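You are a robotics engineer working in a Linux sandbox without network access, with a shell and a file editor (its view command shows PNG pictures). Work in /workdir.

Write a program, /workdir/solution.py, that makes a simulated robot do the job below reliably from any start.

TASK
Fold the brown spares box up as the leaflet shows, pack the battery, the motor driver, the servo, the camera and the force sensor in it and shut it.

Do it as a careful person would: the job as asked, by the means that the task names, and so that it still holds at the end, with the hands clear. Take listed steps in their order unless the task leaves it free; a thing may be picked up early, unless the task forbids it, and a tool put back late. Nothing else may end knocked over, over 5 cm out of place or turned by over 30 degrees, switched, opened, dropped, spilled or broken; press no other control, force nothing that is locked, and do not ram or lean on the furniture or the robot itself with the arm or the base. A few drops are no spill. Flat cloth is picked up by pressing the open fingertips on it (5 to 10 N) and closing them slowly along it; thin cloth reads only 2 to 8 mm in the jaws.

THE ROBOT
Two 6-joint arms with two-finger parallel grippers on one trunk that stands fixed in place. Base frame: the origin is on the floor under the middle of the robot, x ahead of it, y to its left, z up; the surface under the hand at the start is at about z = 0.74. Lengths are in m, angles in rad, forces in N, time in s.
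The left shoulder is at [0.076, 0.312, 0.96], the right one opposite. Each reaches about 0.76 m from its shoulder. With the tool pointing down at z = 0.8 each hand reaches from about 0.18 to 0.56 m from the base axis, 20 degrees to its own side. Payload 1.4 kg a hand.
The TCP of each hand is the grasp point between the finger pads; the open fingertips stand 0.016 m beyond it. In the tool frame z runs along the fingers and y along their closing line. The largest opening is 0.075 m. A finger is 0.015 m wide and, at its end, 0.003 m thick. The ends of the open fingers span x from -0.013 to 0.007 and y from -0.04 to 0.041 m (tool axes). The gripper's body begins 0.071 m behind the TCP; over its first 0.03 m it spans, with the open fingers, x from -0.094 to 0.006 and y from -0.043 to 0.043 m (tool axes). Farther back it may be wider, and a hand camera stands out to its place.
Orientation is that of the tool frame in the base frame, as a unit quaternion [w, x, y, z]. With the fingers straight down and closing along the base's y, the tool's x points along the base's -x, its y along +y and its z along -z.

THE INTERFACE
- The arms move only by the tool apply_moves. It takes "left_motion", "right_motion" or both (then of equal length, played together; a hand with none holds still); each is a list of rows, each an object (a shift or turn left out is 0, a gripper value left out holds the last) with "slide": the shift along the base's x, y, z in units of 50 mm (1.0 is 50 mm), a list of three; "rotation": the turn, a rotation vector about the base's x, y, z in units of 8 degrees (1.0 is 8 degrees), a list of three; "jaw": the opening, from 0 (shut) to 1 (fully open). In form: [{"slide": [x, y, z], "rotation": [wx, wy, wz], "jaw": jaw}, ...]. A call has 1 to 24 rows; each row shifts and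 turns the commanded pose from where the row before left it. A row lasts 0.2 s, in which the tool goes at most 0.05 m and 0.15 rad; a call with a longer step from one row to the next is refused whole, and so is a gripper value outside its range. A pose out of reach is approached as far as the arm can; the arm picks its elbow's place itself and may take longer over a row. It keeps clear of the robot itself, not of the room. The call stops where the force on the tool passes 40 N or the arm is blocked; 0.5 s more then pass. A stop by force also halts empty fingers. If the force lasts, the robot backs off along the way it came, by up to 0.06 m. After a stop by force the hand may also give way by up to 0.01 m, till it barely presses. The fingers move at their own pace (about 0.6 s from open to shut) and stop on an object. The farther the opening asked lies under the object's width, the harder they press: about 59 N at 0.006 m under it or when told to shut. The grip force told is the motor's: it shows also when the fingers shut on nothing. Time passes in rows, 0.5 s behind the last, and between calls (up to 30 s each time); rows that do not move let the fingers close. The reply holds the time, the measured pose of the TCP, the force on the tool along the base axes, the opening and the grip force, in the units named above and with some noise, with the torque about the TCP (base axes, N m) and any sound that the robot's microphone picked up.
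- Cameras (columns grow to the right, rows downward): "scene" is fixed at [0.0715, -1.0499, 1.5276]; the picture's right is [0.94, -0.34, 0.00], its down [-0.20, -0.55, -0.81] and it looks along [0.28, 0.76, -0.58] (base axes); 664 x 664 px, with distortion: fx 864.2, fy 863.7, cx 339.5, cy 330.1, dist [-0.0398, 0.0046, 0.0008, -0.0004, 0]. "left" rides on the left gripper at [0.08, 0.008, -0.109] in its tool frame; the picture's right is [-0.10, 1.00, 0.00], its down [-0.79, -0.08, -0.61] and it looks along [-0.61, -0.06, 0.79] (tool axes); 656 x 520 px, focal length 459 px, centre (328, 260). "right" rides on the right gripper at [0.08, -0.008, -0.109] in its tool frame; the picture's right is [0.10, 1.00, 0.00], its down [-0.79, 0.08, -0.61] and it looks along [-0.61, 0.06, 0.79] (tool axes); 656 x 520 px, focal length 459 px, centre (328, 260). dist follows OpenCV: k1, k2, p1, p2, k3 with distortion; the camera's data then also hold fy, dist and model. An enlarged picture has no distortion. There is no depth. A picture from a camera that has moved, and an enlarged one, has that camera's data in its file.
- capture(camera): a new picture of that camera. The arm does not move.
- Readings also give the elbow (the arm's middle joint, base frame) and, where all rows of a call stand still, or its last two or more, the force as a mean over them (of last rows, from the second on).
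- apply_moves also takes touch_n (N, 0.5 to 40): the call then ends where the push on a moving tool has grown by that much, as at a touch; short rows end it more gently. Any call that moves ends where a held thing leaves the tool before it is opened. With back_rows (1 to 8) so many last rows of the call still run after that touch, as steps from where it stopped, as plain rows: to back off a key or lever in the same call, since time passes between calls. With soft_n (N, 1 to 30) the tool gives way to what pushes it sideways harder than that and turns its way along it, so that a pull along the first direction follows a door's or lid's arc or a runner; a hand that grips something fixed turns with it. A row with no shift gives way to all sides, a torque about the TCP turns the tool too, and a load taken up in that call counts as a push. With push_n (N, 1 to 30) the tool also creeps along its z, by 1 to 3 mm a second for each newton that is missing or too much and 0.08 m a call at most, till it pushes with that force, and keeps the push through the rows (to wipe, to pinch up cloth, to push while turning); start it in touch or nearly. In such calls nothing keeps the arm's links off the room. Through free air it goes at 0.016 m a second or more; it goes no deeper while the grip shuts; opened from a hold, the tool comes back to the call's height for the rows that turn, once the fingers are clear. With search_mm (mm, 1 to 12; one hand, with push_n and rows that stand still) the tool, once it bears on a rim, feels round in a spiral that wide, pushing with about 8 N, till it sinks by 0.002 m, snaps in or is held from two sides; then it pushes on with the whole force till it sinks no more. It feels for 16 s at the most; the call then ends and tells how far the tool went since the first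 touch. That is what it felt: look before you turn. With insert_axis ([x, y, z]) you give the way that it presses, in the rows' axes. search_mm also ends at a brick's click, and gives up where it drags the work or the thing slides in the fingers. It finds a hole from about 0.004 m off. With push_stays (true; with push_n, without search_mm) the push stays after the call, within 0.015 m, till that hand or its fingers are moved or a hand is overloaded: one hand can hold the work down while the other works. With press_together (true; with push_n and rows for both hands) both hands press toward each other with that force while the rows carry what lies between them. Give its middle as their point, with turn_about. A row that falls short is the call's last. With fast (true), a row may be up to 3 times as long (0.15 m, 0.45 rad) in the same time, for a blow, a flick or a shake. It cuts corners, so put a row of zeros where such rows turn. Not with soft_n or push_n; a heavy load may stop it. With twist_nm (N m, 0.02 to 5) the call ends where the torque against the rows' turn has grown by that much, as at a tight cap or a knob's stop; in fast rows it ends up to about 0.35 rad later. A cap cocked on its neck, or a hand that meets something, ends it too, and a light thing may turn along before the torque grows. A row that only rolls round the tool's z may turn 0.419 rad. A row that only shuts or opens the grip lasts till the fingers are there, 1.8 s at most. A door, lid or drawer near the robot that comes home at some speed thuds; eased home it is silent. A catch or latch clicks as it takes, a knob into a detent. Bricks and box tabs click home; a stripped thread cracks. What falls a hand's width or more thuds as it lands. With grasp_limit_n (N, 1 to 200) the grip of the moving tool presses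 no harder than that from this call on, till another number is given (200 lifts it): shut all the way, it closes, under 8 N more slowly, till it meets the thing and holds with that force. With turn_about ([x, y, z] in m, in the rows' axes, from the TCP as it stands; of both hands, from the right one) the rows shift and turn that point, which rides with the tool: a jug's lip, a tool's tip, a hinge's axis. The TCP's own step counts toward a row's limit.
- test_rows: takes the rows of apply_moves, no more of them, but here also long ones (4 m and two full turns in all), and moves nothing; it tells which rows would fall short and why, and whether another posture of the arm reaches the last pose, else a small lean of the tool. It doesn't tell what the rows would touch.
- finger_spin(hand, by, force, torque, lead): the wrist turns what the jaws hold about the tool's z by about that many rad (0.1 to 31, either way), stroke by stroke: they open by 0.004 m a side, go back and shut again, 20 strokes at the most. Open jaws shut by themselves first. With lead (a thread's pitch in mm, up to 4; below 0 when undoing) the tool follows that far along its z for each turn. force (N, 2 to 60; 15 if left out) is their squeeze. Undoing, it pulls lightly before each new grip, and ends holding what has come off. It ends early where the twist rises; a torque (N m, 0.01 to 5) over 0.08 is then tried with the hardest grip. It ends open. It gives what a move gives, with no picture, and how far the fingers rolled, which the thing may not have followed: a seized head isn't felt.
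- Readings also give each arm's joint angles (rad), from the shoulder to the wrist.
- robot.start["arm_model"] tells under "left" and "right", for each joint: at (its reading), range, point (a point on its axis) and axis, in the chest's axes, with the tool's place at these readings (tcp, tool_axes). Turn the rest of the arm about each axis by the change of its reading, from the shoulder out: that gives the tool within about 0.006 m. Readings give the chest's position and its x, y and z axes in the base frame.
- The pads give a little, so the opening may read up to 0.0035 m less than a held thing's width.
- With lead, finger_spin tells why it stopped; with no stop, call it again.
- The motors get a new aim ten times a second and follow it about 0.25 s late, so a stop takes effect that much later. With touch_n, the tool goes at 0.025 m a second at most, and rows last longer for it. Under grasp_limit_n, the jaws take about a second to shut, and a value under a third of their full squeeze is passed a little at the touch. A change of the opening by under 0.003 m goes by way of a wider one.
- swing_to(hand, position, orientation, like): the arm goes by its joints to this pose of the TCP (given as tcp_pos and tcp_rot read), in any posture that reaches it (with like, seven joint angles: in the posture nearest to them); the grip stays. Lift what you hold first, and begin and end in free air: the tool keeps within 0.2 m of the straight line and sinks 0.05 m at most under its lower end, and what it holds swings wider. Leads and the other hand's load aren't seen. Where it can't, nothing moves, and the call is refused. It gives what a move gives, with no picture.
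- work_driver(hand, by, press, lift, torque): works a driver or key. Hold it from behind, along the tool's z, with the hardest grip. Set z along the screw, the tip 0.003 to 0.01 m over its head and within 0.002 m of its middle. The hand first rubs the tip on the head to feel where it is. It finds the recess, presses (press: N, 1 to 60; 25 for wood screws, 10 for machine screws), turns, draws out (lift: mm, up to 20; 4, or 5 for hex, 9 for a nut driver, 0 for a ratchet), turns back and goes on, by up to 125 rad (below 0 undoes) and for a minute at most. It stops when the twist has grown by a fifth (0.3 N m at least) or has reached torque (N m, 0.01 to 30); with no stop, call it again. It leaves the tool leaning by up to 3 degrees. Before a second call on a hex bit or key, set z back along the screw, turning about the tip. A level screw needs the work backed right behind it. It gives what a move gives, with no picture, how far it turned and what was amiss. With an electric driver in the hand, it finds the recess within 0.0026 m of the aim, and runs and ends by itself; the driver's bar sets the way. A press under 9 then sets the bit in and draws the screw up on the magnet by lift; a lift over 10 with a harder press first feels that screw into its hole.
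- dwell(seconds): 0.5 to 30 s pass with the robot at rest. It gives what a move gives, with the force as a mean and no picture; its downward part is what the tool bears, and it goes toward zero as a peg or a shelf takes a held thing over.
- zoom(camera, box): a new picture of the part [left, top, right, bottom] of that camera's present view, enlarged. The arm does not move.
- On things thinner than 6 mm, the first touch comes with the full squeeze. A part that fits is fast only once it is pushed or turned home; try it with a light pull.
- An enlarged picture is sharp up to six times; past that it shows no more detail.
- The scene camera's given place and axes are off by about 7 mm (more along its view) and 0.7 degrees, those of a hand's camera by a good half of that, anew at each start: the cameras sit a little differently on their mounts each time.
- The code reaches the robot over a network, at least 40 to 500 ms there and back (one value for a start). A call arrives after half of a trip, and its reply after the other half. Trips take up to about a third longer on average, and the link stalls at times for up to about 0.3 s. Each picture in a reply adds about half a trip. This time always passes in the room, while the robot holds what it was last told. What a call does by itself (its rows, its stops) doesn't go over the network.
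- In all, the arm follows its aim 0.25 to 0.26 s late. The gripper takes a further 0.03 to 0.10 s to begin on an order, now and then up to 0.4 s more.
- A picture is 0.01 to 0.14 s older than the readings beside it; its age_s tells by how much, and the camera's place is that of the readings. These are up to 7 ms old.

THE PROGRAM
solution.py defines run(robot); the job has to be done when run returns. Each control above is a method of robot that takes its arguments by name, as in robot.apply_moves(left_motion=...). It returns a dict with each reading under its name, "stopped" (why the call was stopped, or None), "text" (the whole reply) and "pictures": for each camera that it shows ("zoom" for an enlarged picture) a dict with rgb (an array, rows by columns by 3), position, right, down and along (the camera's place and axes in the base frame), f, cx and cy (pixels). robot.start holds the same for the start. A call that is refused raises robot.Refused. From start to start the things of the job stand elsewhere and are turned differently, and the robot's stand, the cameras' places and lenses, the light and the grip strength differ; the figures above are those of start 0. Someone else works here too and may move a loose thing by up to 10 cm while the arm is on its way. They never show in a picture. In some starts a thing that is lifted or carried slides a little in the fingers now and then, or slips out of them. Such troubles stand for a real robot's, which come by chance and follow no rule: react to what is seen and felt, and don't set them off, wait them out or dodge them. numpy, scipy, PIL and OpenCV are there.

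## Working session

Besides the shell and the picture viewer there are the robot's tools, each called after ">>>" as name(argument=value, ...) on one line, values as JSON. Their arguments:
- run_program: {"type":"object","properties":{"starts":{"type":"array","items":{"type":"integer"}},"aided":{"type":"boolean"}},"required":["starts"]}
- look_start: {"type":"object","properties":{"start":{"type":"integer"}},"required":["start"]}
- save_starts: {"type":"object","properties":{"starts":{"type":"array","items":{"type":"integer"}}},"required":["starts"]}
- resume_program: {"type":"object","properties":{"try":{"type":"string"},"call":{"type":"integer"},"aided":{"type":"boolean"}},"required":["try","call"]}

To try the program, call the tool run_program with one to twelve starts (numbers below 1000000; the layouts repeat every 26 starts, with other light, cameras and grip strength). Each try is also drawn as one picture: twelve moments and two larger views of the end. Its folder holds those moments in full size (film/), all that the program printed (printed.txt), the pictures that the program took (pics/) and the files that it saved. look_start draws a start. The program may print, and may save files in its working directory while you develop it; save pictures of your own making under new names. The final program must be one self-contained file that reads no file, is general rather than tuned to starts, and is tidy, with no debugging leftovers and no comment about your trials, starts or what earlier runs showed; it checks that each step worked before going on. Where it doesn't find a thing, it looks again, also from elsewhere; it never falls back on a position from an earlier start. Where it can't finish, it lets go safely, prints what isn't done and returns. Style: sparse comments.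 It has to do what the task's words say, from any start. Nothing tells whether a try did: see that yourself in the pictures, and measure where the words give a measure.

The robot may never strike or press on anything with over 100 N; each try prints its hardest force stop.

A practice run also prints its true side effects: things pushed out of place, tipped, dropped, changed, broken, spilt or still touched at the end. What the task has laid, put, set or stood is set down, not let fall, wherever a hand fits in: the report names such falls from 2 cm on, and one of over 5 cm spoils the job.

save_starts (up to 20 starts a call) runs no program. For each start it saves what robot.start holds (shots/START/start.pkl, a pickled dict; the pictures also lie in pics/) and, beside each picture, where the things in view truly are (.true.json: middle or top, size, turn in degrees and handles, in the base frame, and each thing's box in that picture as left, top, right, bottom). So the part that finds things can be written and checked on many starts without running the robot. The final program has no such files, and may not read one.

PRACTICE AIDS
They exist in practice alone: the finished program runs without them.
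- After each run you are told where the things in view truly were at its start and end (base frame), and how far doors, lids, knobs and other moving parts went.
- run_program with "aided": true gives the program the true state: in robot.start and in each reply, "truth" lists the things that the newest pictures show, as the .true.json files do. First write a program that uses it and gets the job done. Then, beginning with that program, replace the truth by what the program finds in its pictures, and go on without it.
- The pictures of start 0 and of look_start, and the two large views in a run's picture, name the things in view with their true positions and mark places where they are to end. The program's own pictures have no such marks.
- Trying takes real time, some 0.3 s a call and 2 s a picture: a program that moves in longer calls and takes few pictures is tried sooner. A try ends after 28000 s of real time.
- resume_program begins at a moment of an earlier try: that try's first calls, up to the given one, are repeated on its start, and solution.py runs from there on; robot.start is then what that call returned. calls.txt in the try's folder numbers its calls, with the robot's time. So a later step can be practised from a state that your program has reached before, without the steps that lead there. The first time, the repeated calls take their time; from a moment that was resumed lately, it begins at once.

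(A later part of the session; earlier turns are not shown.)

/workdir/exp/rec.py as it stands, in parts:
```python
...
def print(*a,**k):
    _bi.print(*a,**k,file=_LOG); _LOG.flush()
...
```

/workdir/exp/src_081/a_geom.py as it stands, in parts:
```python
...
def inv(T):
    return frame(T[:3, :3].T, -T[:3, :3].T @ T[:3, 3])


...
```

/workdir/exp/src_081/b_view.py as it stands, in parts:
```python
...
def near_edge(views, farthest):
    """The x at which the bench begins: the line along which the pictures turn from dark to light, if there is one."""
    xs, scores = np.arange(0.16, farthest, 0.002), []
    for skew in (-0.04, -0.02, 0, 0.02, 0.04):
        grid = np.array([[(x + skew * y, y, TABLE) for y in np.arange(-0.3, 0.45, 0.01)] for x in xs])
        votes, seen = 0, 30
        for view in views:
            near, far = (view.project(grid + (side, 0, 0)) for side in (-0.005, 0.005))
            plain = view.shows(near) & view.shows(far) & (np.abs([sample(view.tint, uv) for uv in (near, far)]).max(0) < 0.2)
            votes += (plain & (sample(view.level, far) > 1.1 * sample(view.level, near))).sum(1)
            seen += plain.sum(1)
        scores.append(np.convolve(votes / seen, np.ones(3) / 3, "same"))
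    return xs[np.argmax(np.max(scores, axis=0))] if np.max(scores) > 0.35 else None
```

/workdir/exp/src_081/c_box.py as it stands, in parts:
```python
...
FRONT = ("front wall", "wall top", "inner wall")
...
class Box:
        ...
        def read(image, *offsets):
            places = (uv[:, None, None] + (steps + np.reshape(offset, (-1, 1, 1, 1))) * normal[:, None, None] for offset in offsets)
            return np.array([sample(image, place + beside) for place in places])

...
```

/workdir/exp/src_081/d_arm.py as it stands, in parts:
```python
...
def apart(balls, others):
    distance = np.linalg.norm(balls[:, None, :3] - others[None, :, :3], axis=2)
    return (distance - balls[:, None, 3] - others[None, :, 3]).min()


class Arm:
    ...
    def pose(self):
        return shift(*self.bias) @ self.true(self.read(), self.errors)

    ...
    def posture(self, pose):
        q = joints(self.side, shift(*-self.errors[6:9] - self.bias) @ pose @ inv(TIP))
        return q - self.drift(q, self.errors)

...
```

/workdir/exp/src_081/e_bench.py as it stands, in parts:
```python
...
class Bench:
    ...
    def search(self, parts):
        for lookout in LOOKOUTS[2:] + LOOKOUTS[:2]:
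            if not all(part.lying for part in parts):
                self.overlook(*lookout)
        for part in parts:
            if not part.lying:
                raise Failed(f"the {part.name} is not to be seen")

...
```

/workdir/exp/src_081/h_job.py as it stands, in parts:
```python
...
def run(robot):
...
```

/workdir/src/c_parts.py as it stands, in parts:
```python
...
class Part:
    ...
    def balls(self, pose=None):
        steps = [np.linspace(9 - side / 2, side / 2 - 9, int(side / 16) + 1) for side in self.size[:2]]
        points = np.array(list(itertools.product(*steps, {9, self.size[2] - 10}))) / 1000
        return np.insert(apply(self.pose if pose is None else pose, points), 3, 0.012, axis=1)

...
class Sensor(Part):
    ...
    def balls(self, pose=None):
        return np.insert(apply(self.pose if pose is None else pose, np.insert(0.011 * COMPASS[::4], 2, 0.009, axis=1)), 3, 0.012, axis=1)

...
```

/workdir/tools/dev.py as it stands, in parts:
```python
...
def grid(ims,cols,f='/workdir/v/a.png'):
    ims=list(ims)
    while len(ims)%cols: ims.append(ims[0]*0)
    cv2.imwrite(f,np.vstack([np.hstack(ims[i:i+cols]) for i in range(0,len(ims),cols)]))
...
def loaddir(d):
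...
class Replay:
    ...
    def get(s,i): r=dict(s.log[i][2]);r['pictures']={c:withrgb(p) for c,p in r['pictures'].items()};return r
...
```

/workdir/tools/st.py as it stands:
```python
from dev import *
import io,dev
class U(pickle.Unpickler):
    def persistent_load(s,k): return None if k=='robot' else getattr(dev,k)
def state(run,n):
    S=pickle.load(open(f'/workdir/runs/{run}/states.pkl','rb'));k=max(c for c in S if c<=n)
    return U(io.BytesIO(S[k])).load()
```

```bash
cd /workdir && grep -a -n "lbe" runs/081_start46/log.txt | head -32 | cut -c1-190; ./py - <<'E'
import pickle,glob,numpy as np
for d in sorted(glob.glob('runs/079_*')+glob.glob('runs/08[01]_*')):
    L=pickle.load(open(d+'/log.pkl','rb'));a={};o=None;mx=0
    for i,(n,k,r) in enumerate(L):
        for t in r.get('truth',[]):
            if 'now' in t: a[t['name'][17:]]=t['now']
        if a.get('lid flap',0)>110 and o is None: o=(i,a['left back ear'],a['right back ear'])
    print(d[5:],o,end='; ')
E
```

```text
73:#70 t165 r -52,-25,26 d 1,-2,1 F -6,-2,9 w24.2 | box 408,24,5 lfe=-3 lbe=-3 ls=136
75:#71 t170 r -52,-25,26 d 3,-2,-1 F -4,1,10 w24.3 | box 408,24,5 lfe=-12 lbe=-12 ls=140
77:#72 t173 r -96,-25,77 d -0,-0,-3 F 0,0,-2 w74.8 | box 408,24,5 lfe=-1 lbe=-1 ls=80
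78:  #73 fit 129/141 box 402,20,4.6 cam 0,0,-2,-8,4,0 ls=81~1(80) lfe=-1~4(-1) lbe=-1~1(-1)
211:#160 t413 l -81,57,34 d -2,4,-1 F -0,2,1 w33.8 | box 377,26,2 lbe=135 ls=84
212:#161 t416 l -93,55,30 d 0,1,-1 F 0,-0,1 w6.9 | box 377,26,2 lbe=172 ls=87
213:#162 t418 l -73,97,80 d -1,-1,-2 F 1,0,-2 w43.0 | box 377,26,2 lbe=91 ls=81
215:  #164 fit 263/334 box 367,25,1.5 cam 0,-0,-1,2,-4,0 lbe=89~1(91)
216:  #164 fit 262/334 box 367,25,1.5 cam 0,-0,-1,2,-4,0 lbe=89~1(91)
217:  #164 fit 262/334 box 367,25,1.5 cam 0,-0,-1,2,-4,0 lbe=89~1(91)
297:#217 t535 l -34,34,120 d -0,5,-5 F -1,0,-2 w11.9 r -69,-90,120 d 2,2,-5 F -1,-1,-2 w20.7 | box 373,10,2/tilt15 iw=114 lbe=90 bw=1 wt=47 fw=89
300:#220 t541 r -78,-392,200 d -1,2,-1 F 3,-0,0 w20.5 | box 370,-299,0/tilt24 lbe=71 wt=46
302:  #222 fit 44/370 box 371,48,-0.5 cam -0,-0,-0,-0,1,0 fw=38~3(89) wt=30~0(46) iw=40~15(114) rfe=83~1(90) ls=81~1(87) lfe=79~1(90) lbe=90~1(71)
303:  #222 fit 42/390 box 371,-28,-2.6 cam 0,0,0,-1,-1,0 fw=132~3(89) wt=30~0(46) iw=46~5(114) rfe=83~1(90) ls=81~1(87) lfe=79~1(90) lbe=90~1(71)
304:  #222 fit 24/355 box 338,41,5.0 cam 0,0,-0,0,-0,-0 fw=111~6(89) wt=30~0(46) iw=72~6(114) rs=67~9 rfe=114~5(90) rbe=90~10 ls=51~10(87) lfe=92~10(90) lbe=95~10(71)
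305:  #223 fit 30/346 box 358,-112,45.2 cam -0,-0,1,-1,-3,-0 fw=50~6(89) wt=30~0(46) iw=70~15(114) rs=80~1(87) rfe=83~1(90) ls=81~1(87) lfe=79~1(90) lbe=90~1(71)
306:  #223 fit 27/341 box 357,-112,45.8 cam -0,-0,-0,1,-1,-0 fw=50~6(89) wt=30~0(46) iw=64~15(114) rs=80~1(87) rfe=83~1(90) ls=81~1(87) lfe=79~1(90) lbe=90~1(71)
307:  #223 fit 25/296 box 371,-152,38.1 cam 0,0,-0,1,0,0 fw=50~10(89) wt=30~0(46) iw=66~10(114) rs=57~3(87) rfe=83~10(90) rbe=111~9 ls=73~10(87) lfe=79~10(90) lbe=105~10(71)
324:  #236 fit 18/211 box 375,5,-2.4 cam 0,0,-0,2,0,0 lbe=90~1(72)
325:  #236 fit 34/276 box 332,66,11.6 cam 0,0,1,4,-0,0 lbe=90~1(72)
326:  #236 fit 25/173 box 362,-7,-2.0 cam 0,0,-1,-1,-0,-0 fw=43~10(49) iw=60~10(70) rs=70~2(80) rfe=83~10 rbe=95~3(89) ls=54~4(80) lfe=81~9(79) lbe=80~10(72)
328:  #238 fit 23/305 box 384,6,2.8 cam 0,0,-0,0,0,0 lbe=90~1(72)
329:  #238 fit 27/289 box 390,-7,4.3 cam -0,0,1,1,0,0 lbe=90~1(72)
330:  #238 fit 43/352 box 380,-7,-2.3 cam 0,0,0,-0,1,0 fw=45~1(49) iw=69~3(70) rs=77~2(80) rfe=83~10 rbe=85~2(89) ls=79~2(80) lfe=75~10(79) lbe=81~3(72)
331:  #239 fit 302/330 box 365,-36,22.6 cam 0,0,-3,-1,5,0 lbe=90~1(72)
333:  #241 fit 138/150 box 363,-36,22.8 cam 0,0,0,-3,5,0 lbe=90~1(72)
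336:  #244 fit 90/108 box 364,-35,23.0 cam -0,0,-1,-3,-0,0 lbe=90~1(72)
337:  #244 fit 89/108 box 364,-36,23.0 cam -0,0,-1,-3,-0,0 lbe=90~1(72)
338:  #244 fit 89/108 box 364,-36,23.0 cam -0,0,-1,-3,-0,0 lbe=90~1(72)
340:#246 t596 l 134,275,3 d -5,1,-1 F -6,2,6 w74.7 r 23,13,3 d -3,-3,-0 F 0,-1,10 w75.1 | box 383,0,15 iw=70 lbe=72
342:  #248 fit 149/219 box 375,-1,14.4 cam 0,0,-2,-2,-1,-0 lbe=89~1(72)
343:  #248 fit 189/217 box 374,-2,15.0 cam 0,0,-1,-6,2,-0 lbe=90~1(72)
079_start26 None; 079_start27 None; 079_start28 (408, 90.9, 91.1); 079_start29 None; 079_start31 None; 079_start33 (313, 90.5, 90.1); 079_start34 None; 079_start36 None; 079_start37 None; 079_start38 None; 080_start13 None; 080_start14 None; 080_start15 (293, 90.8, 91.6); 080_start16 (314, 91.7, 90.9); 080_start17 (311, 89.4, 89.6); 080_start18 (279, 90.5, 91.6); 080_start19 None; 080_start20 None; 080_start21 (454, 91.3, 89.7); 080_start22 (334, 89.7, 89.4); 080_start23 (304, 89.2, 89.5); 080_start24 (375, 90.2, 89.4); 081_start30 (346, 89.9, 97.7); 081_start32 (267, 90.4, 90.4); 081_start35 None; 081_start39 (291, 90.6, 91.6); 081_start40 (298, 89.5, 91.7); 081_start45 (268, 90.3, 92.0); 081_start46 (392, 72.4, 89.1); 081_start52 (264, 90.0, 89.5); 081_start53 (359, 90.1, 90.8); 081_start54 (268, 89.6, 91.3); 081_start55 (354, 89.3, 89.5); 081_start57 (267, 91.8, 89.4); 
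```

```bash
cd /workdir && W=190 ./sl 081_start46 272 301; W=150 ./sl 081_start46 308 323
```

```text
#197 t500 l -30,42,3 d -2,2,-2 F 1,2,15 w0.1 | box 375,25,2
#198 t501 l -30,42,3 d -3,2,-3 F 0,3,22 w0.1 |
#199 t505 r -64,-125,97 d -0,-1,0 F -1,0,2 w75.1 |
  #200 fit 306/390 box 366,24,1.7
#201 t509 r -66,-99,32 d -2,-0,1 F -2,-1,2 w75.1 |
#202 t510 r -66,-96,45 d 0,4,2 F 0,-1,-3 w75.1 | fw=33
#203 t511 r -66,-88,57 d 0,2,-0 F 0,-1,-6 w75.1 | box 374,25,2 fw=44
#204 t512 r -66,-79,66 d 0,-5,-7 F -1,-4,-3 w75.1 | fw=49
#205 t513 r -66,-69,76 d 0,-5,-8 F -0,-5,0 w75.1 | lfe=86 fw=75 ls=78 rs=79
#206 t514 r -66,-69,77 d 1,-1,-4 F 0,-4,-4 w75.1 | lfe=88 fw=84
#207 t515 r -66,-72,71 d 1,1,-2 F -2,-5,3 w53.0 | lfe=95 wt=2 fw=91
#208 t518 r -66,-78,63 d 1,2,3 F 1,-3,4 w41.6 | lfe=97
#209 t519 r -66,-71,57 d 1,2,1 F 0,-1,-1 w46.6 | lfe=91 iw=68
#210 t521 r -66,-68,41 d -1,-3,8 F 2,-5,27 w42.5 | lfe=92 iw=91 wt=6 ls=79
#211 t522 r -66,-69,39 d -0,-2,5 F 2,-3,19 w41.3 | lfe=91 iw=100 wt=11 ls=81 rs=81
#212 t524 r -66,-70,33 d -0,1,4 F 1,-2,16 w39.5 | iw=106 wt=13 ls=82 rs=82
#213 t525 r -66,-72,27 d -1,1,5 F 0,-2,21 w35.6 | iw=111 wt=18 ls=83 rfe=91
   !! 214 ['row 16 (right hand): the held thing left the tool
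#214 t530 r -66,-85,7 d -1,1,-1 F 2,0,4 w13.2 | box 374,23,3 lfe=90 iw=120 wt=54 ls=88 rfe=90
   !! 215 ['row 2 (right hand): the held thing left the tool
   !! 216 ['row 5 (left hand):  passed its limit at 40 N
#216 t533 r -69,-90,16 d 0,0,0 F 6,2,3 w8.4 | box 375,20,4 wt=60
STOPPED row 5 (left hand):  passed its limit at 40 N
#217 t535 l -34,34,120 d -0,5,-5 F -1,0,-2 w11.9 r -69,-90,120 d 2,2,-5 F -1,-1,-2 w20.7 | box 373,10,2/tilt15 iw=114 lbe=90 bw=1 wt=47 fw=89
#218 t536 l -34,34,120 d 0,6,-4 F -0,1,-2 w11.9 |/tilt15
#219 t537 r -69,-90,120 d 2,2,-4 F 4,3,-1 w20.7 |/tilt15
#221 t544 l -109,43,131 d 0,4,-3 F 1,-1,-1 w74.7 | box 370,-299,0/tilt24
   !! 224 ['row 6 (right hand): the held thing left the tool
#225 t555 r -111,-37,131 d -1,-1,1 F -2,1,-1 w75.2 | box 345,-122,36 lfe=80 iw=71 bw=-0 wt=29 fw=51 ls=81 rbe=90 rs=87
  #226 fit 321/394 box 335,-124,35.4 fw=50~1(51) iw=70~1(71)
#227 t559 l 45,210,43 d -0,-0,1 F -0,0,2 w74.7 |
  #228 fit 116/120 box 335,-123,35.5
#229 t562 l 45,210,3 d -0,0,1 F 1,2,10 w74.7 |
#230 t565 r 0,-45,43 d -1,-0,2 F -1,0,2 w75.2 | rs=80
  #231 fit 78/98 box 334,-123,35.4
#232 t568 r 0,-45,3 d -2,0,1 F -2,2,16 w74.7 |
#233 t572 l 284,244,3 d -9,-2,-2 F -6,2,4 w74.7 r 100,62,3 d -4,-3,0 F 5,-1,11 w74.7 | box 374,-33,23 fw=49
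#234 t573 l 48,216,3 d 2,-1,-3 F 2,-4,5 w74.3 r 3,-39,3 d -1,-4,0 F -1,-5,8 w75.1 | box 374,-32,23
#235 t576 l 45,212,93 d -1,-1,-2 F -0,-0,-2 w74.7 r -2,-47,93 d -0,-4,-2 F 0,0,-1 w75.2 | box 373,-33,23
```

```bash
cd /workdir && ./py - <<'E'
import sys;sys.path.insert(0,'tools')
from st import *
np.set_printoptions(precision=0,suppress=True,linewidth=200)
for d in sorted(glob.glob('runs/08[01]_*')):
    L=pickle.load(open(d+'/log.pkl','rb'));a={}
    for i,(n,k,r) in enumerate(L):
        for t in r.get('truth',[]):
            if 'now' in t: a[t['name'][17:]]=round(t['now'])
        if n=='apply_moves' and 'passed its limit' in r['text']:
            h=re.search(r'row (\d+) \((\w+) hand',r['text']);b=state(d[5:],i)
            hand=h[2] if h else 'left'
            F=[np.array(L[j][2][hand+'_ft_force']) for j in range(i-8,i+1) if L[j][0]=='apply_moves']
            B=inv(b.box.pose)
            print(d[5:],i,h and h.groups(),len(k.get(hand+'_motion',[])),'fw,wt,iw',[a.get(x) for x in FRONT],'apart',round(apart(b.left.balls(b.left.pose),b.right.balls(b.right.pose))*1e3),(B@b.left.pose)[:3,3]*1e3,(B@b.right.pose)[:3,3]*1e3,'\n    ',*F)
E
```

```text
080_start16 97 ('5', 'right') 7 fw,wt,iw [0, 0, 0] apart 282 [-41. 345. 200.] [118. -48.   9.] 
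     [ 3. -0.  1.] [ 2.  1. -1.] [0. 1. 1.] [-5. -3.  0.] [-0. -2. 22.] [ 4. -1. 17.] [-2. -2.  2.]
080_start16 253 ('3', 'left') 3 fw,wt,iw [90, 77, 102] apart 407 [-99. 232.   0.] [-100. -352.  200.] 
     [-1.  3. 13.] [-8.  3. 10.] [-6.  4.  8.] [-1.  2. -2.] [ 1. -0. -2.] [ 3. -2. 20.] [ 0. -0.  3.]
080_start16 270 ('3', 'left') 3 fw,wt,iw [90, 77, 102] apart 411 [-96. 231.   1.] [ -81. -353.  201.] 
     [-1. -2. 22.] [-4.  2.  7.] [ 2. -0. -2.] [ 2. -1. -0.] [ 1. -1. 17.] [ 3. -1. 20.] [-1. -1.  4.]
080_start17 111 ('5', 'left') 7 fw,wt,iw [1, 0, 0] apart 324 [116.   1.   9.] [-128. -389.  198.] 
     [-1. -0. -0.] [ 5. -4. -1.] [ 4. -1.  1.] [-5.  2. 22.] [-2.  2. 22.] [-5.  3.  3.]
080_start18 184 ('6', 'left') 6 fw,wt,iw [90, 77, 102] apart 116 [ -3. 196.   5.] [-15. -87.   3.] 
     [0. 0. 0.] [ 1. -0. -1.] [-1. -1.  2.] [ 4.  1. 18.] [ 2.  0. 17.] [ 2.  2. 16.] [1. 0. 2.]
080_start21 150 ('1', 'left') 7 fw,wt,iw [1, 0, 0] apart 330 [112.   0.   2.] [-118. -397.  199.] 
     [ 2. -1.  1.] [ 0. -0. -0.] [-6.  2.  2.] [-5.  4. 19.] [-4.  4. 23.] [ 2.  2. 22.] [4. 2. 4.]
080_start23 204 ('2', 'left') 11 fw,wt,iw [90, 80, 99] apart 455 [ 86. 231.  14.] [ -83. -364.  199.] 
     [ 1. -1. -2.] [-0. -1.  0.] [-4.  1. 17.] [-4.  1. 22.] [ 2.  1. 21.] [ 1.  1. 15.] [1. 0. 4.]
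080_start24 134 ('8', 'right') 8 fw,wt,iw [0, 0, 0] apart 245 [-32. 345. 200.] [114.   5.  19.] 
     [1. 0. 0.] [2. 0. 0.] [ 2. -0.  1.] [ 1. -0.  1.] [ 2. -0.  0.] [-6. -5. -0.] [-30. -19.  -6.]
080_start24 285 ('1', 'left') 7 fw,wt,iw [90, 75, 104] apart 115 [ 98. 233.  -0.] [ -2. -59.  88.] 
     [-3.  5. 12.] [-0.  4. 10.] [-1.  0. -3.] [-2. -0.  1.] [-3.  2. 24.] [ 4.  2. 21.] [2. 1. 6.]
081_start30 84 ('1', 'left') 7 fw,wt,iw [1, 0, 0] apart 307 [112.  -1.   3.] [ -79. -360.  258.] 
     [-5.  2.  1.] [ 3. -2. -0.] [-5.  1.  1.] [-5.  3. 21.] [ 0.  3. 19.] [-4.  2.  3.]
081_start30 110 ('1', 'right') 7 fw,wt,iw [1, 0, 0] apart 288 [-68. 359. 197.] [111.  -0.   3.] 
     [ 1.  1. -0.] [ 1.  0. -0.] [-5. -4. -0.] [-3. -1. 22.] [-0.  1. 21.] [4. 2. 7.]
081_start30 119 ('4', 'left') 7 fw,wt,iw [1, 0, 0] apart 288 [118.  -2.   6.] [ -53. -360.  255.] 
     [1. 1. 0.] [ 0.  0. -0.] [ 3. -1.  1.] [-2.  2. 18.] [-2.  3. 25.] [ 4.  3. 21.] [-3.  1.  3.]
081_start30 130 ('1', 'right') 7 fw,wt,iw [1, 0, 0] apart 291 [-63. 360. 196.] [113. -52.  -0.] 
     [ 0.  0. -0.] [-3. -2.  1.] [-5. -4.  1.] [-4. -2. 16.] [-2.  3. 22.] [ 4.  4. 22.] [-0.  1.  5.]
081_start30 295 ('5', 'left') 7 fw,wt,iw [90, 77, 102] apart 422 [-104.  231.    6.] [ -77. -343.  260.] 
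     [ 2. -0. -1.] [ 1. -0. -2.] [ 3. -2. -1.] [ 2. -1. -1.] [ 4. -2. 15.] [ 3. -2. 24.] [-5. -5. 23.] [ 1. -2.  1.]
081_start32 190 ('1', 'left') 7 fw,wt,iw [90, 79, 100] apart 107 [ 98. 231.   0.] [ -3. -49.  89.] 
     [-3.  6. 16.] [-0.  4. 12.] [ 1. -0. -1.] [-4. -0.  1.] [-4.  3. 22.] [-0.  2. 20.] [1. 1. 3.]
081_start40 196 ('4', 'left') 4 fw,wt,iw [90, 76, 102] apart 113 [-18. 215.   5.] [ -3. -65.   3.] 
     [ 1. -0.  0.] [-1.  1.  2.] [ 0.  2. 16.] [ 1.  2. 16.] [ 1.  2. 16.] [4. 1. 7.]
081_start46 107 ('1', 'left') 7 fw,wt,iw [1, 0, 0] apart 328 [110.   1.   2.] [-103. -389.  200.] 
     [2. 0. 0.] [2. 1. 0.] [ 0.  1. -0.] [-8.  3.  0.] [-1. -1. 21.] [ 4. -1. 21.] [1. 1. 3.]
081_start46 216 ('5', 'left') 5 fw,wt,iw [90, 60, 120] apart 48 [-34.  34.   3.] [-69. -90.  16.] 
     [ 1.  3. 22.] [ 1.  3. 22.] [ 1.  3. 21.] [ 1.  4. 23.] [ 1.  3. 22.] [ 1.  4. 22.] [-1.  1.  2.] [-2.  1.  2.] [-0. -0.  3.]
081_start55 108 ('4', 'left') 7 fw,wt,iw [1, 0, 0] apart 323 [120.  -1.   6.] [-112. -389.  201.] 
     [ 0. -0.  1.] [-1.  1.  0.] [ 7. -4. -1.] [-1. -1. 19.] [-3.  1. 25.] [ 2.  2. 22.] [-4.  3.  4.]
081_start57 31 ('7', 'right') 7 fw,wt,iw [0, 0, 0] apart 75 [ 11. -71.   5.] [ 38. 215.   8.] 
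     [-1.  0.  0.] [ 2.  1. -2.] [ 5.  0. -1.] [-1. -1. 11.] [ 0. -2. 11.] [-0. -1. 10.] [-2. -2.  6.]
```

```bash
cd /workdir && python3 - <<'E'
import glob,re,collections
for f in sorted(glob.glob('runs/08[01]_*/log.txt')):
    o=collections.OrderedDict();cur=None
    for l in open(f,errors='ignore'):
        m=re.match(r'Q pry (.*) (left|right) (\d+) (\d+)',l)
        if m: cur=m[1];tag=m[2][0]+('' if m[4]=='36' else m[4]);st=''
        elif cur and 'passed its limit' in l: st='!'
        elif cur and l.startswith('Q rest'):
            o.setdefault(cur,[]).append(tag+st+':'+re.search(r'a=(\S+)',l)[1].split('/')[-1]);cur=None
    if o: print(f[5:-8],' | '.join(''.join(w[0] for w in k.split())+' '+','.join(v) for k,v in o.items()))
E
```

```text
080_start15 ls l:18 | rs l:12 | iw r:15 | rw l:18 | lw l:17 | f l:16
080_start16 ls l:15 | rs l:0,r!:0,l:16 | iw r:14 | rw l:14 | lw l:1,l:17 | f l:17
080_start17 ls l:16 | rs r:0,l!:0,l:13 | iw r:14 | rw l:10,l:23 | lw l:16 | f l:17
080_start18 ls l:14 | rs l:17 | iw r:12 | rw l:16 | lw l:3,l:30 | f l:17
080_start21 ls l:3,l:16 | rs l:0,r:0,l!:1,r:0,l:12 | iw r:11,r:18 | rw l:15 | lw l:7,l:10 | f l:18
080_start22 ls l:11 | rs l:16 | iw r:11,r:20 | rw l:13 | lw l:10 | f l:16
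080_start23 ls l:13 | rs l:15 | iw r:11,r:19 | rw l!:100 | lw l:26 | f l:16,l:27
080_start24 ls l:13 | rs l:0,l:16 | iw r:15 | rw l!:1,l:17 | lw l:2,l:7,l:30 | f l:16
081_start30 ls r:7,l:21 | rs r:0,l:0,l!:1,r:0,l:0,r!:1,l!:0,r!:1,l:18 | iw r:11,r:20 | rw l:17 | lw l!:0,l:4,l:18 | f l:16
081_start32 ls l:14 | rs l:16 | iw r:13 | rw l!:1,l:16 | lw l:10 | f l:17
081_start39 ls l:16 | rs l:16 | iw r:15 | rw l:16 | lw l:22 | f l:16
081_start40 ls l:13 | rs l:15 | iw r:10,l:21 | rw l:0,l:16 | lw l:5,l:34 | f l:18
081_start45 ls r:14 | rs l:16 | iw r:12,l:22 | rw l:18 | lw l:4,l:14 | f l:15,l:28
081_start46 ls l:14 | rs r:0,l:0,r:0,l!:1,l:16 | iw r:10,r:20 | rw l:16 | lw l:2,l:10,l:21 | f l:16
081_start52 ls l:14 | rs r:11 | iw r:13 | rw l:16 | lw l:3,l:10,l:33 | f l:16
081_start53 ls l:14 | rs l:15 | iw r:13 | rw l:10,l:23 | lw l:19 | f l:17
081_start54 ls l:14 | rs l:11 | iw r:13 | rw l:16 | lw l:18 | f l:16
081_start55 ls l:7,r:20 | rs r:0,l!:0,l:0,r:0,l:0,r:15 | iw r:11,r:20 | rw l:11,l:24 | lw l:18 | f l:17
081_start57 rs l:16 | ls l:14 | iw l:14 | lw r:18 | rw r:5,r:11 | f r:18
```

```bash
cd /workdir && cat > tools/prys.py <<'E'
import sys;sys.path.insert(0,'tools')
from st import *
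np.set_printoptions(precision=0,suppress=True,linewidth=200)
for f in sorted(sum((glob.glob(f'runs/{g}/log.txt') for g in sys.argv[2:]),[])):
    ls=open(f,errors='ignore').read().split('\n');run=f[5:-8];k=collections=0
    L=None
    for i,l in enumerate(ls):
        if re.match('Q pry '+sys.argv[1],l):
            L=L or pickle.load(open(f'runs/{run}/log.pkl','rb'))
            n=int(re.match(r'#(\d+)',ls[i-1])[1]);h=l.split()[-4]
            q=[x for x in ls[i+1:i+12] if x.startswith(('Q bite','Q roll','Q rest'))][:3]
            b=state(run,n);a=getattr(b,h)
            j=max(m for m in range(n) if L[m][0]=='capture')
            print(run[2]+run[9:],h[0],(3.5,5,2.5)[k%3],f"x{b.box.pose[0,3]*1e3:.0f}",a.posture(a.goal)[[0,2,5]],'|',' | '.join(x[7:] for x in q[:2]),'!' if 'limit' in ls[i+2] else '',f"b{a.bias*1e3}");k+=1
E
./py tools/prys.py 'right side' '08[01]_*'
```

```text
015 l 3.5 x409 [ -27.   42. -111.] | a=0 r-4 w63 F0,20 toe43,-9 d-5,-7 box0 | a=41 r35 w40 F-5,26 toe20,20 d-5,-8 box-4  b[ 0. -0.  0.]
016 l 3.5 x381 [-31.  58.  52.] | a=0 r-3 w68 F2,21 toe49,-5 d-1,-4 box0 | a=0 r37 w35 F5,10 toe23,23 d2,-5 box-8  b[0. 1. 0.]
016 r 5 x374 [ 27.  57. 114.] | a=0 r-3 w55 F4,17 toe46,-6 d3,-4 box0 | a=0 r15 w43 F-2,2 toe47,13 d0,0 box-4 ! b[ 0. -0. -2.]
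016 l 2.5 x365 [-34.  55.  51.] | a=0 r-3 w71 F5,24 toe46,-7 d-5,-6 box0 | a=42 r38 w41 F4,15 toe27,26 d4,-4 box-5  b[-0.  1. -0.]
017 r 3.5 x403 [ 28.  44. 114.] | a=0 r-3 w63 F5,19 toe46,-5 d-1,-4 box0 | a=0 r38 w35 F4,8 toe27,21 d4,-5 box-7  b[ 0. -0. -1.]
017 l 5 x399 [-29.  42.  55.] | a=0 r-3 w60 F-2,22 toe48,-4 d2,-3 box0 | a=0 r15 w36 F-5,3 toe42,13 d0,0 box-3 ! b[ 0.  1. -2.]
017 l 2.5 x398 [-29.  50.  55.] | a=0 r-3 w67 F-0,24 toe43,-5 d-6,-3 box0 | a=42 r37 w39 F-1,20 toe26,26 d2,-3 box-4  b[ 0.  1. -1.]
018 l 3.5 x392 [ -17.   71. -112.] | a=0 r-3 w64 F4,21 toe46,-8 d-2,-6 box0 | a=43 r37 w40 F3,17 toe25,23 d1,-5 box-7  b[-0.  0. -2.]
021 l 3.5 x423 [ -23.   48. -115.] | a=0 r-4 w60 F-0,22 toe43,-8 d-3,-6 box0 | a=0 r37 w36 F5,11 toe26,20 d3,-6 box-4  b[0. 0. 0.]
021 r 5 x418 [ 22.  46. 113.] | a=0 r-3 w54 F0,20 toe48,-5 d6,-4 box0 | a=0 r38 w36 F5,9 toe30,21 d6,-4 box-6  b[ 0. -1. -1.]
021 l 2.5 x414 [ -23.   56. -115.] | a=0 r-3 w66 F2,22 toe45,-7 d-4,-6 box0 | a=3 r-1 w46 F4,4 toe44,-0 d0,0 box-4 ! b[-0.  0. -0.]
021 r 3.5 x407 [ 22.  59. 114.] | a=1 r-3 w64 F5,18 toe48,-5 d-0,-3 box0 | a=0 r37 w35 F4,8 toe23,21 d1,-6 box-11  b[ 0. -1. -2.]
021 l 5 x398 [ -24.   53. -113.] | a=0 r-4 w54 F4,22 toe44,-9 d1,-7 box0 | a=42 r37 w40 F-3,24 toe29,25 d3,-1 box-3  b[ 0.  0. -0.]
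022 l 3.5 x395 [ -21.   68. -113.] | a=0 r-3 w62 F0,23 toe45,-9 d-2,-7 box0 | a=42 r37 w40 F4,14 toe27,23 d3,-5 box-4  b[-0.  0. -0.]
023 l 3.5 x390 [ -21.   64. -113.] | a=0 r-3 w62 F1,22 toe44,-7 d-3,-5 box0 | a=42 r36 w40 F3,15 toe25,22 d0,-6 box-4  b[ 0.  0. -2.]
024 l 3.5 x386 [-27.  57.  47.] | a=0 r-3 w67 F2,21 toe47,-5 d-2,-3 box0 | a=0 r36 w36 F2,7 toe21,20 d-1,-8 box-13  b[ 1.  1. -2.]
024 l 5 x374 [-30.  52.  45.] | a=0 r-3 w68 F4,24 toe44,-7 d-6,-5 box0 | a=43 r37 w40 F5,14 toe27,23 d4,-6 box-6  b[ 0.  1. -2.]
130 r 3.5 x388 [ 28.  55. 112.] | a=0 r-3 w59 F1,18 toe43,-7 d-3,-5 box0 | a=0 r36 w35 F-3,19 toe23,20 d0,-5 box-6  b[ 0. -0. -0.]
130 l 5 x378 [ -26.   61. -115.] | a=0 r-3 w59 F-1,17 toe49,-6 d3,-5 box0 | a=0 r36 w35 F4,8 toe25,20 d1,-6 box-8  b[ 0.  0. -3.]
130 l 2.5 x372 [ -27.   69. -115.] | a=0 r-2 w66 F0,19 toe47,-5 d-2,-3 box0 | a=1 r-1 w49 F-4,3 toe45,1 d0,0 box-4 ! b[ 0.  0. -1.]
130 r 3.5 x369 [ 37.  49. -55.] | a=1 r-3 w62 F-1,21 toe45,-5 d-2,-3 box0 | a=0 r37 w35 F-0,15 toe26,23 d3,-3 box-4  b[ 0. -0.  0.]
130 l 5 x363 [ -27.   67. -114.] | a=0 r-4 w56 F0,22 toe47,-7 d3,-5 box0 | a=0 r38 w35 F5,8 toe29,21 d5,-4 box-5  b[ 0.  0. -2.]
130 r 2.5 x364 [ 37.  54. -55.] | a=0 r-3 w67 F-1,21 toe46,-4 d-3,-3 box0 | a=3 r-1 w47 F4,7 toe43,1 d0,0 box-4 ! b[ 0. -1.  1.]
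130 l 3.5 x357 [ -28.   71. -114.] | a=1 r-3 w62 F4,21 toe45,-7 d-2,-6 box0 | a=-0 r9 w36 F-3,3 toe45,7 d0,0 box-2 ! b[ 0.  0. -2.]
130 r 5 x356 [ 38.  43. -55.] | a=0 r-3 w61 F4,22 toe47,-8 d1,-6 box0 | a=1 r-3 w56 F-0,5 toe50,-3 d0,0 box-5 ! b[ 0. -0. -0.]
130 l 2.5 x347 [ -29.   73. -113.] | a=1 r-3 w69 F3,24 toe46,-7 d-4,-6 box0 | a=44 r37 w38 F2,15 toe26,24 d3,-4 box-6  b[-0.  0. -2.]
132 l 3.5 x395 [ -21.   66. -113.] | a=0 r-3 w66 F1,22 toe46,-7 d-2,-5 box0 | a=43 r37 w40 F5,13 toe25,24 d1,-5 box-6  b[ 0.  0. -2.]
139 l 3.5 x389 [ -22.   69. -113.] | a=0 r-3 w64 F1,22 toe45,-8 d-3,-6 box0 | a=42 r37 w39 F3,15 toe26,23 d2,-5 box-4  b[ 0. -0. -1.]
140 l 3.5 x402 [ -28.   46. -112.] | a=0 r-4 w61 F3,22 toe43,-9 d-4,-8 box0 | a=41 r35 w40 F2,19 toe23,20 d-2,-7 box-6  b[ 0.  0. -3.]
145 l 3.5 x375 [ -27.   61. -111.] | a=0 r-3 w64 F2,18 toe48,-6 d-1,-4 box0 | a=42 r37 w39 F2,16 toe28,25 d4,-3 box-7  b[-0.  0. -1.]
146 r 3.5 x402 [ 29.  43. 113.] | a=0 r-3 w61 F-1,18 toe45,-6 d-1,-4 box0 | a=0 r37 w35 F5,11 toe26,23 d3,-4 box-4  b[ 0. -0. -1.]
146 l 5 x394 [-29.  42.  53.] | a=-0 r-3 w61 F-1,19 toe50,-5 d4,-4 box0 | a=0 r37 w36 F4,9 toe27,21 d4,-5 box-8  b[ 0.  1. -2.]
146 r 2.5 x391 [ 30.  48. 113.] | a=0 r-3 w65 F-0,19 toe43,-6 d-5,-5 box0 | a=0 r36 w35 F-1,17 toe22,21 d-0,-6 box-6  b[-0. -0. -1.]
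146 l 3.5 x380 [-30.  54.  53.] | a=0 r-3 w66 F4,21 toe48,-6 d-1,-4 box0 | a=1 r-2 w61 F1,3 toe49,-1 d0,0 box-1 ! b[-0.  1. -2.]
146 l 5 x380 [-30.  41.  54.] | a=2 r-3 w58 F1,18 toe48,-7 d3,-6 box0 | a=44 r37 w39 F4,14 toe30,25 d5,-3 box-3  b[-0. -0. -3.]
152 r 3.5 x389 [ 28.  44. 110.] | a=0 r-3 w61 F-1,23 toe44,-7 d-2,-5 box0 | a=39 r35 w40 F-6,25 toe22,21 d-3,-6 box-6  b[ 0. -1. -2.]
153 l 3.5 x426 [ -15.   61. -114.] | a=0 r-3 w64 F3,20 toe47,-6 d-1,-4 box0 | a=42 r37 w39 F1,17 toe28,25 d4,-3 box-6  b[-0.  0. -1.]
154 l 3.5 x432 [ -21.   49. -113.] | a=0 r-3 w62 F3,18 toe46,-5 d-1,-3 box0 | a=40 r37 w39 F-1,18 toe27,27 d3,-1 box-4  b[ 0.  0. -1.]
155 r 3.5 x399 [ 28.  47. 116.] | a=0 r-3 w61 F3,19 toe45,-5 d-1,-3 box0 | a=0 r37 w35 F6,8 toe25,21 d3,-5 box-7  b[ 0. -0. -2.]
155 l 5 x390 [-30.  47.  56.] | a=0 r-3 w59 F2,22 toe48,-7 d3,-6 box0 | a=-0 r11 w36 F-3,4 toe46,8 d0,0 box-2 ! b[-1.  1. -2.]
155 l 2.5 x389 [-31.  55.  55.] | a=-0 r-1 w55 F-0,24 toe43,-5 d-1,-4 box0 | a=0 r37 w35 F-1,20 toe25,21 d1,-4 box-2  b[-1.  1. -1.]
155 r 3.5 x387 [ 26.  59. 114.] | a=0 r-3 w60 F5,19 toe46,-5 d-0,-4 box0 | a=0 r37 w35 F5,9 toe26,21 d3,-5 box-5  b[ 0. -0. -2.]
155 l 5 x381 [-31.  44.  58.] | a=0 r-3 w57 F-0,19 toe48,-7 d3,-5 box0 | a=0 r37 w34 F5,11 toe28,21 d4,-4 box-4  b[-0. -0. -1.]
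155 r 2.5 x376 [ 33.  55. -58.] | a=0 r-2 w68 F1,22 toe47,-3 d-3,-2 box0 | a=43 r38 w39 F3,15 toe28,28 d5,-1 box-4  b[ 0. -0. -1.]
157 l 3.5 x398 [-53. 107.  32.] | a=0 r-2 w63 F-0,19 toe51,-3 d4,-2 box0 | a=42 r37 w38 F5,12 toe31,26 d7,-1 box-6  b[ 0.  1. -3.]
```

```bash
cd /workdir && cat > tools/bites.py <<'E'
import sys;sys.path.insert(0,'tools')
from st import *
ims=[]
for run in sys.argv[2:]:
    ls=open(f'runs/{run}/log.txt',errors='ignore').read().split('\n');L=loaddir('runs/'+run)
    for i,l in enumerate(ls):
        if re.match('Q pry '+sys.argv[1],l):
            n=int(re.match(r'#(\d+)',ls[i-1])[1]);h=l.split()[-4]
            q=[x for x in ls[i+1:i+12] if x.startswith('Q roll')][0].split()[2]
            im=cv2.imread(L[n][2]['pictures'][h]['file'])[150:290,170:490]
            im=cv2.resize(np.clip(im*1.4,0,255).astype(np.uint8),None,fx=1.5,fy=1.5)
            cv2.putText(im,f'{run[9:]} {n} {q}',(5,20),0,.7,(255,0,255),2);ims.append(im)
grid(ims,3)
E
./py tools/bites.py 'right side' 081_start30 081_start55 081_start32 081_start39 081_start45
```

```text
Traceback (most recent call last):
  File "/workdir/tools/bites.py", line 10, in <module>
    im=cv2.imread(L[n][2]['pictures'][h]['file'])[150:290,170:490]
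                  ~~~~~~~~~~~~~~~~~~~^^^
KeyError: 'right'
```

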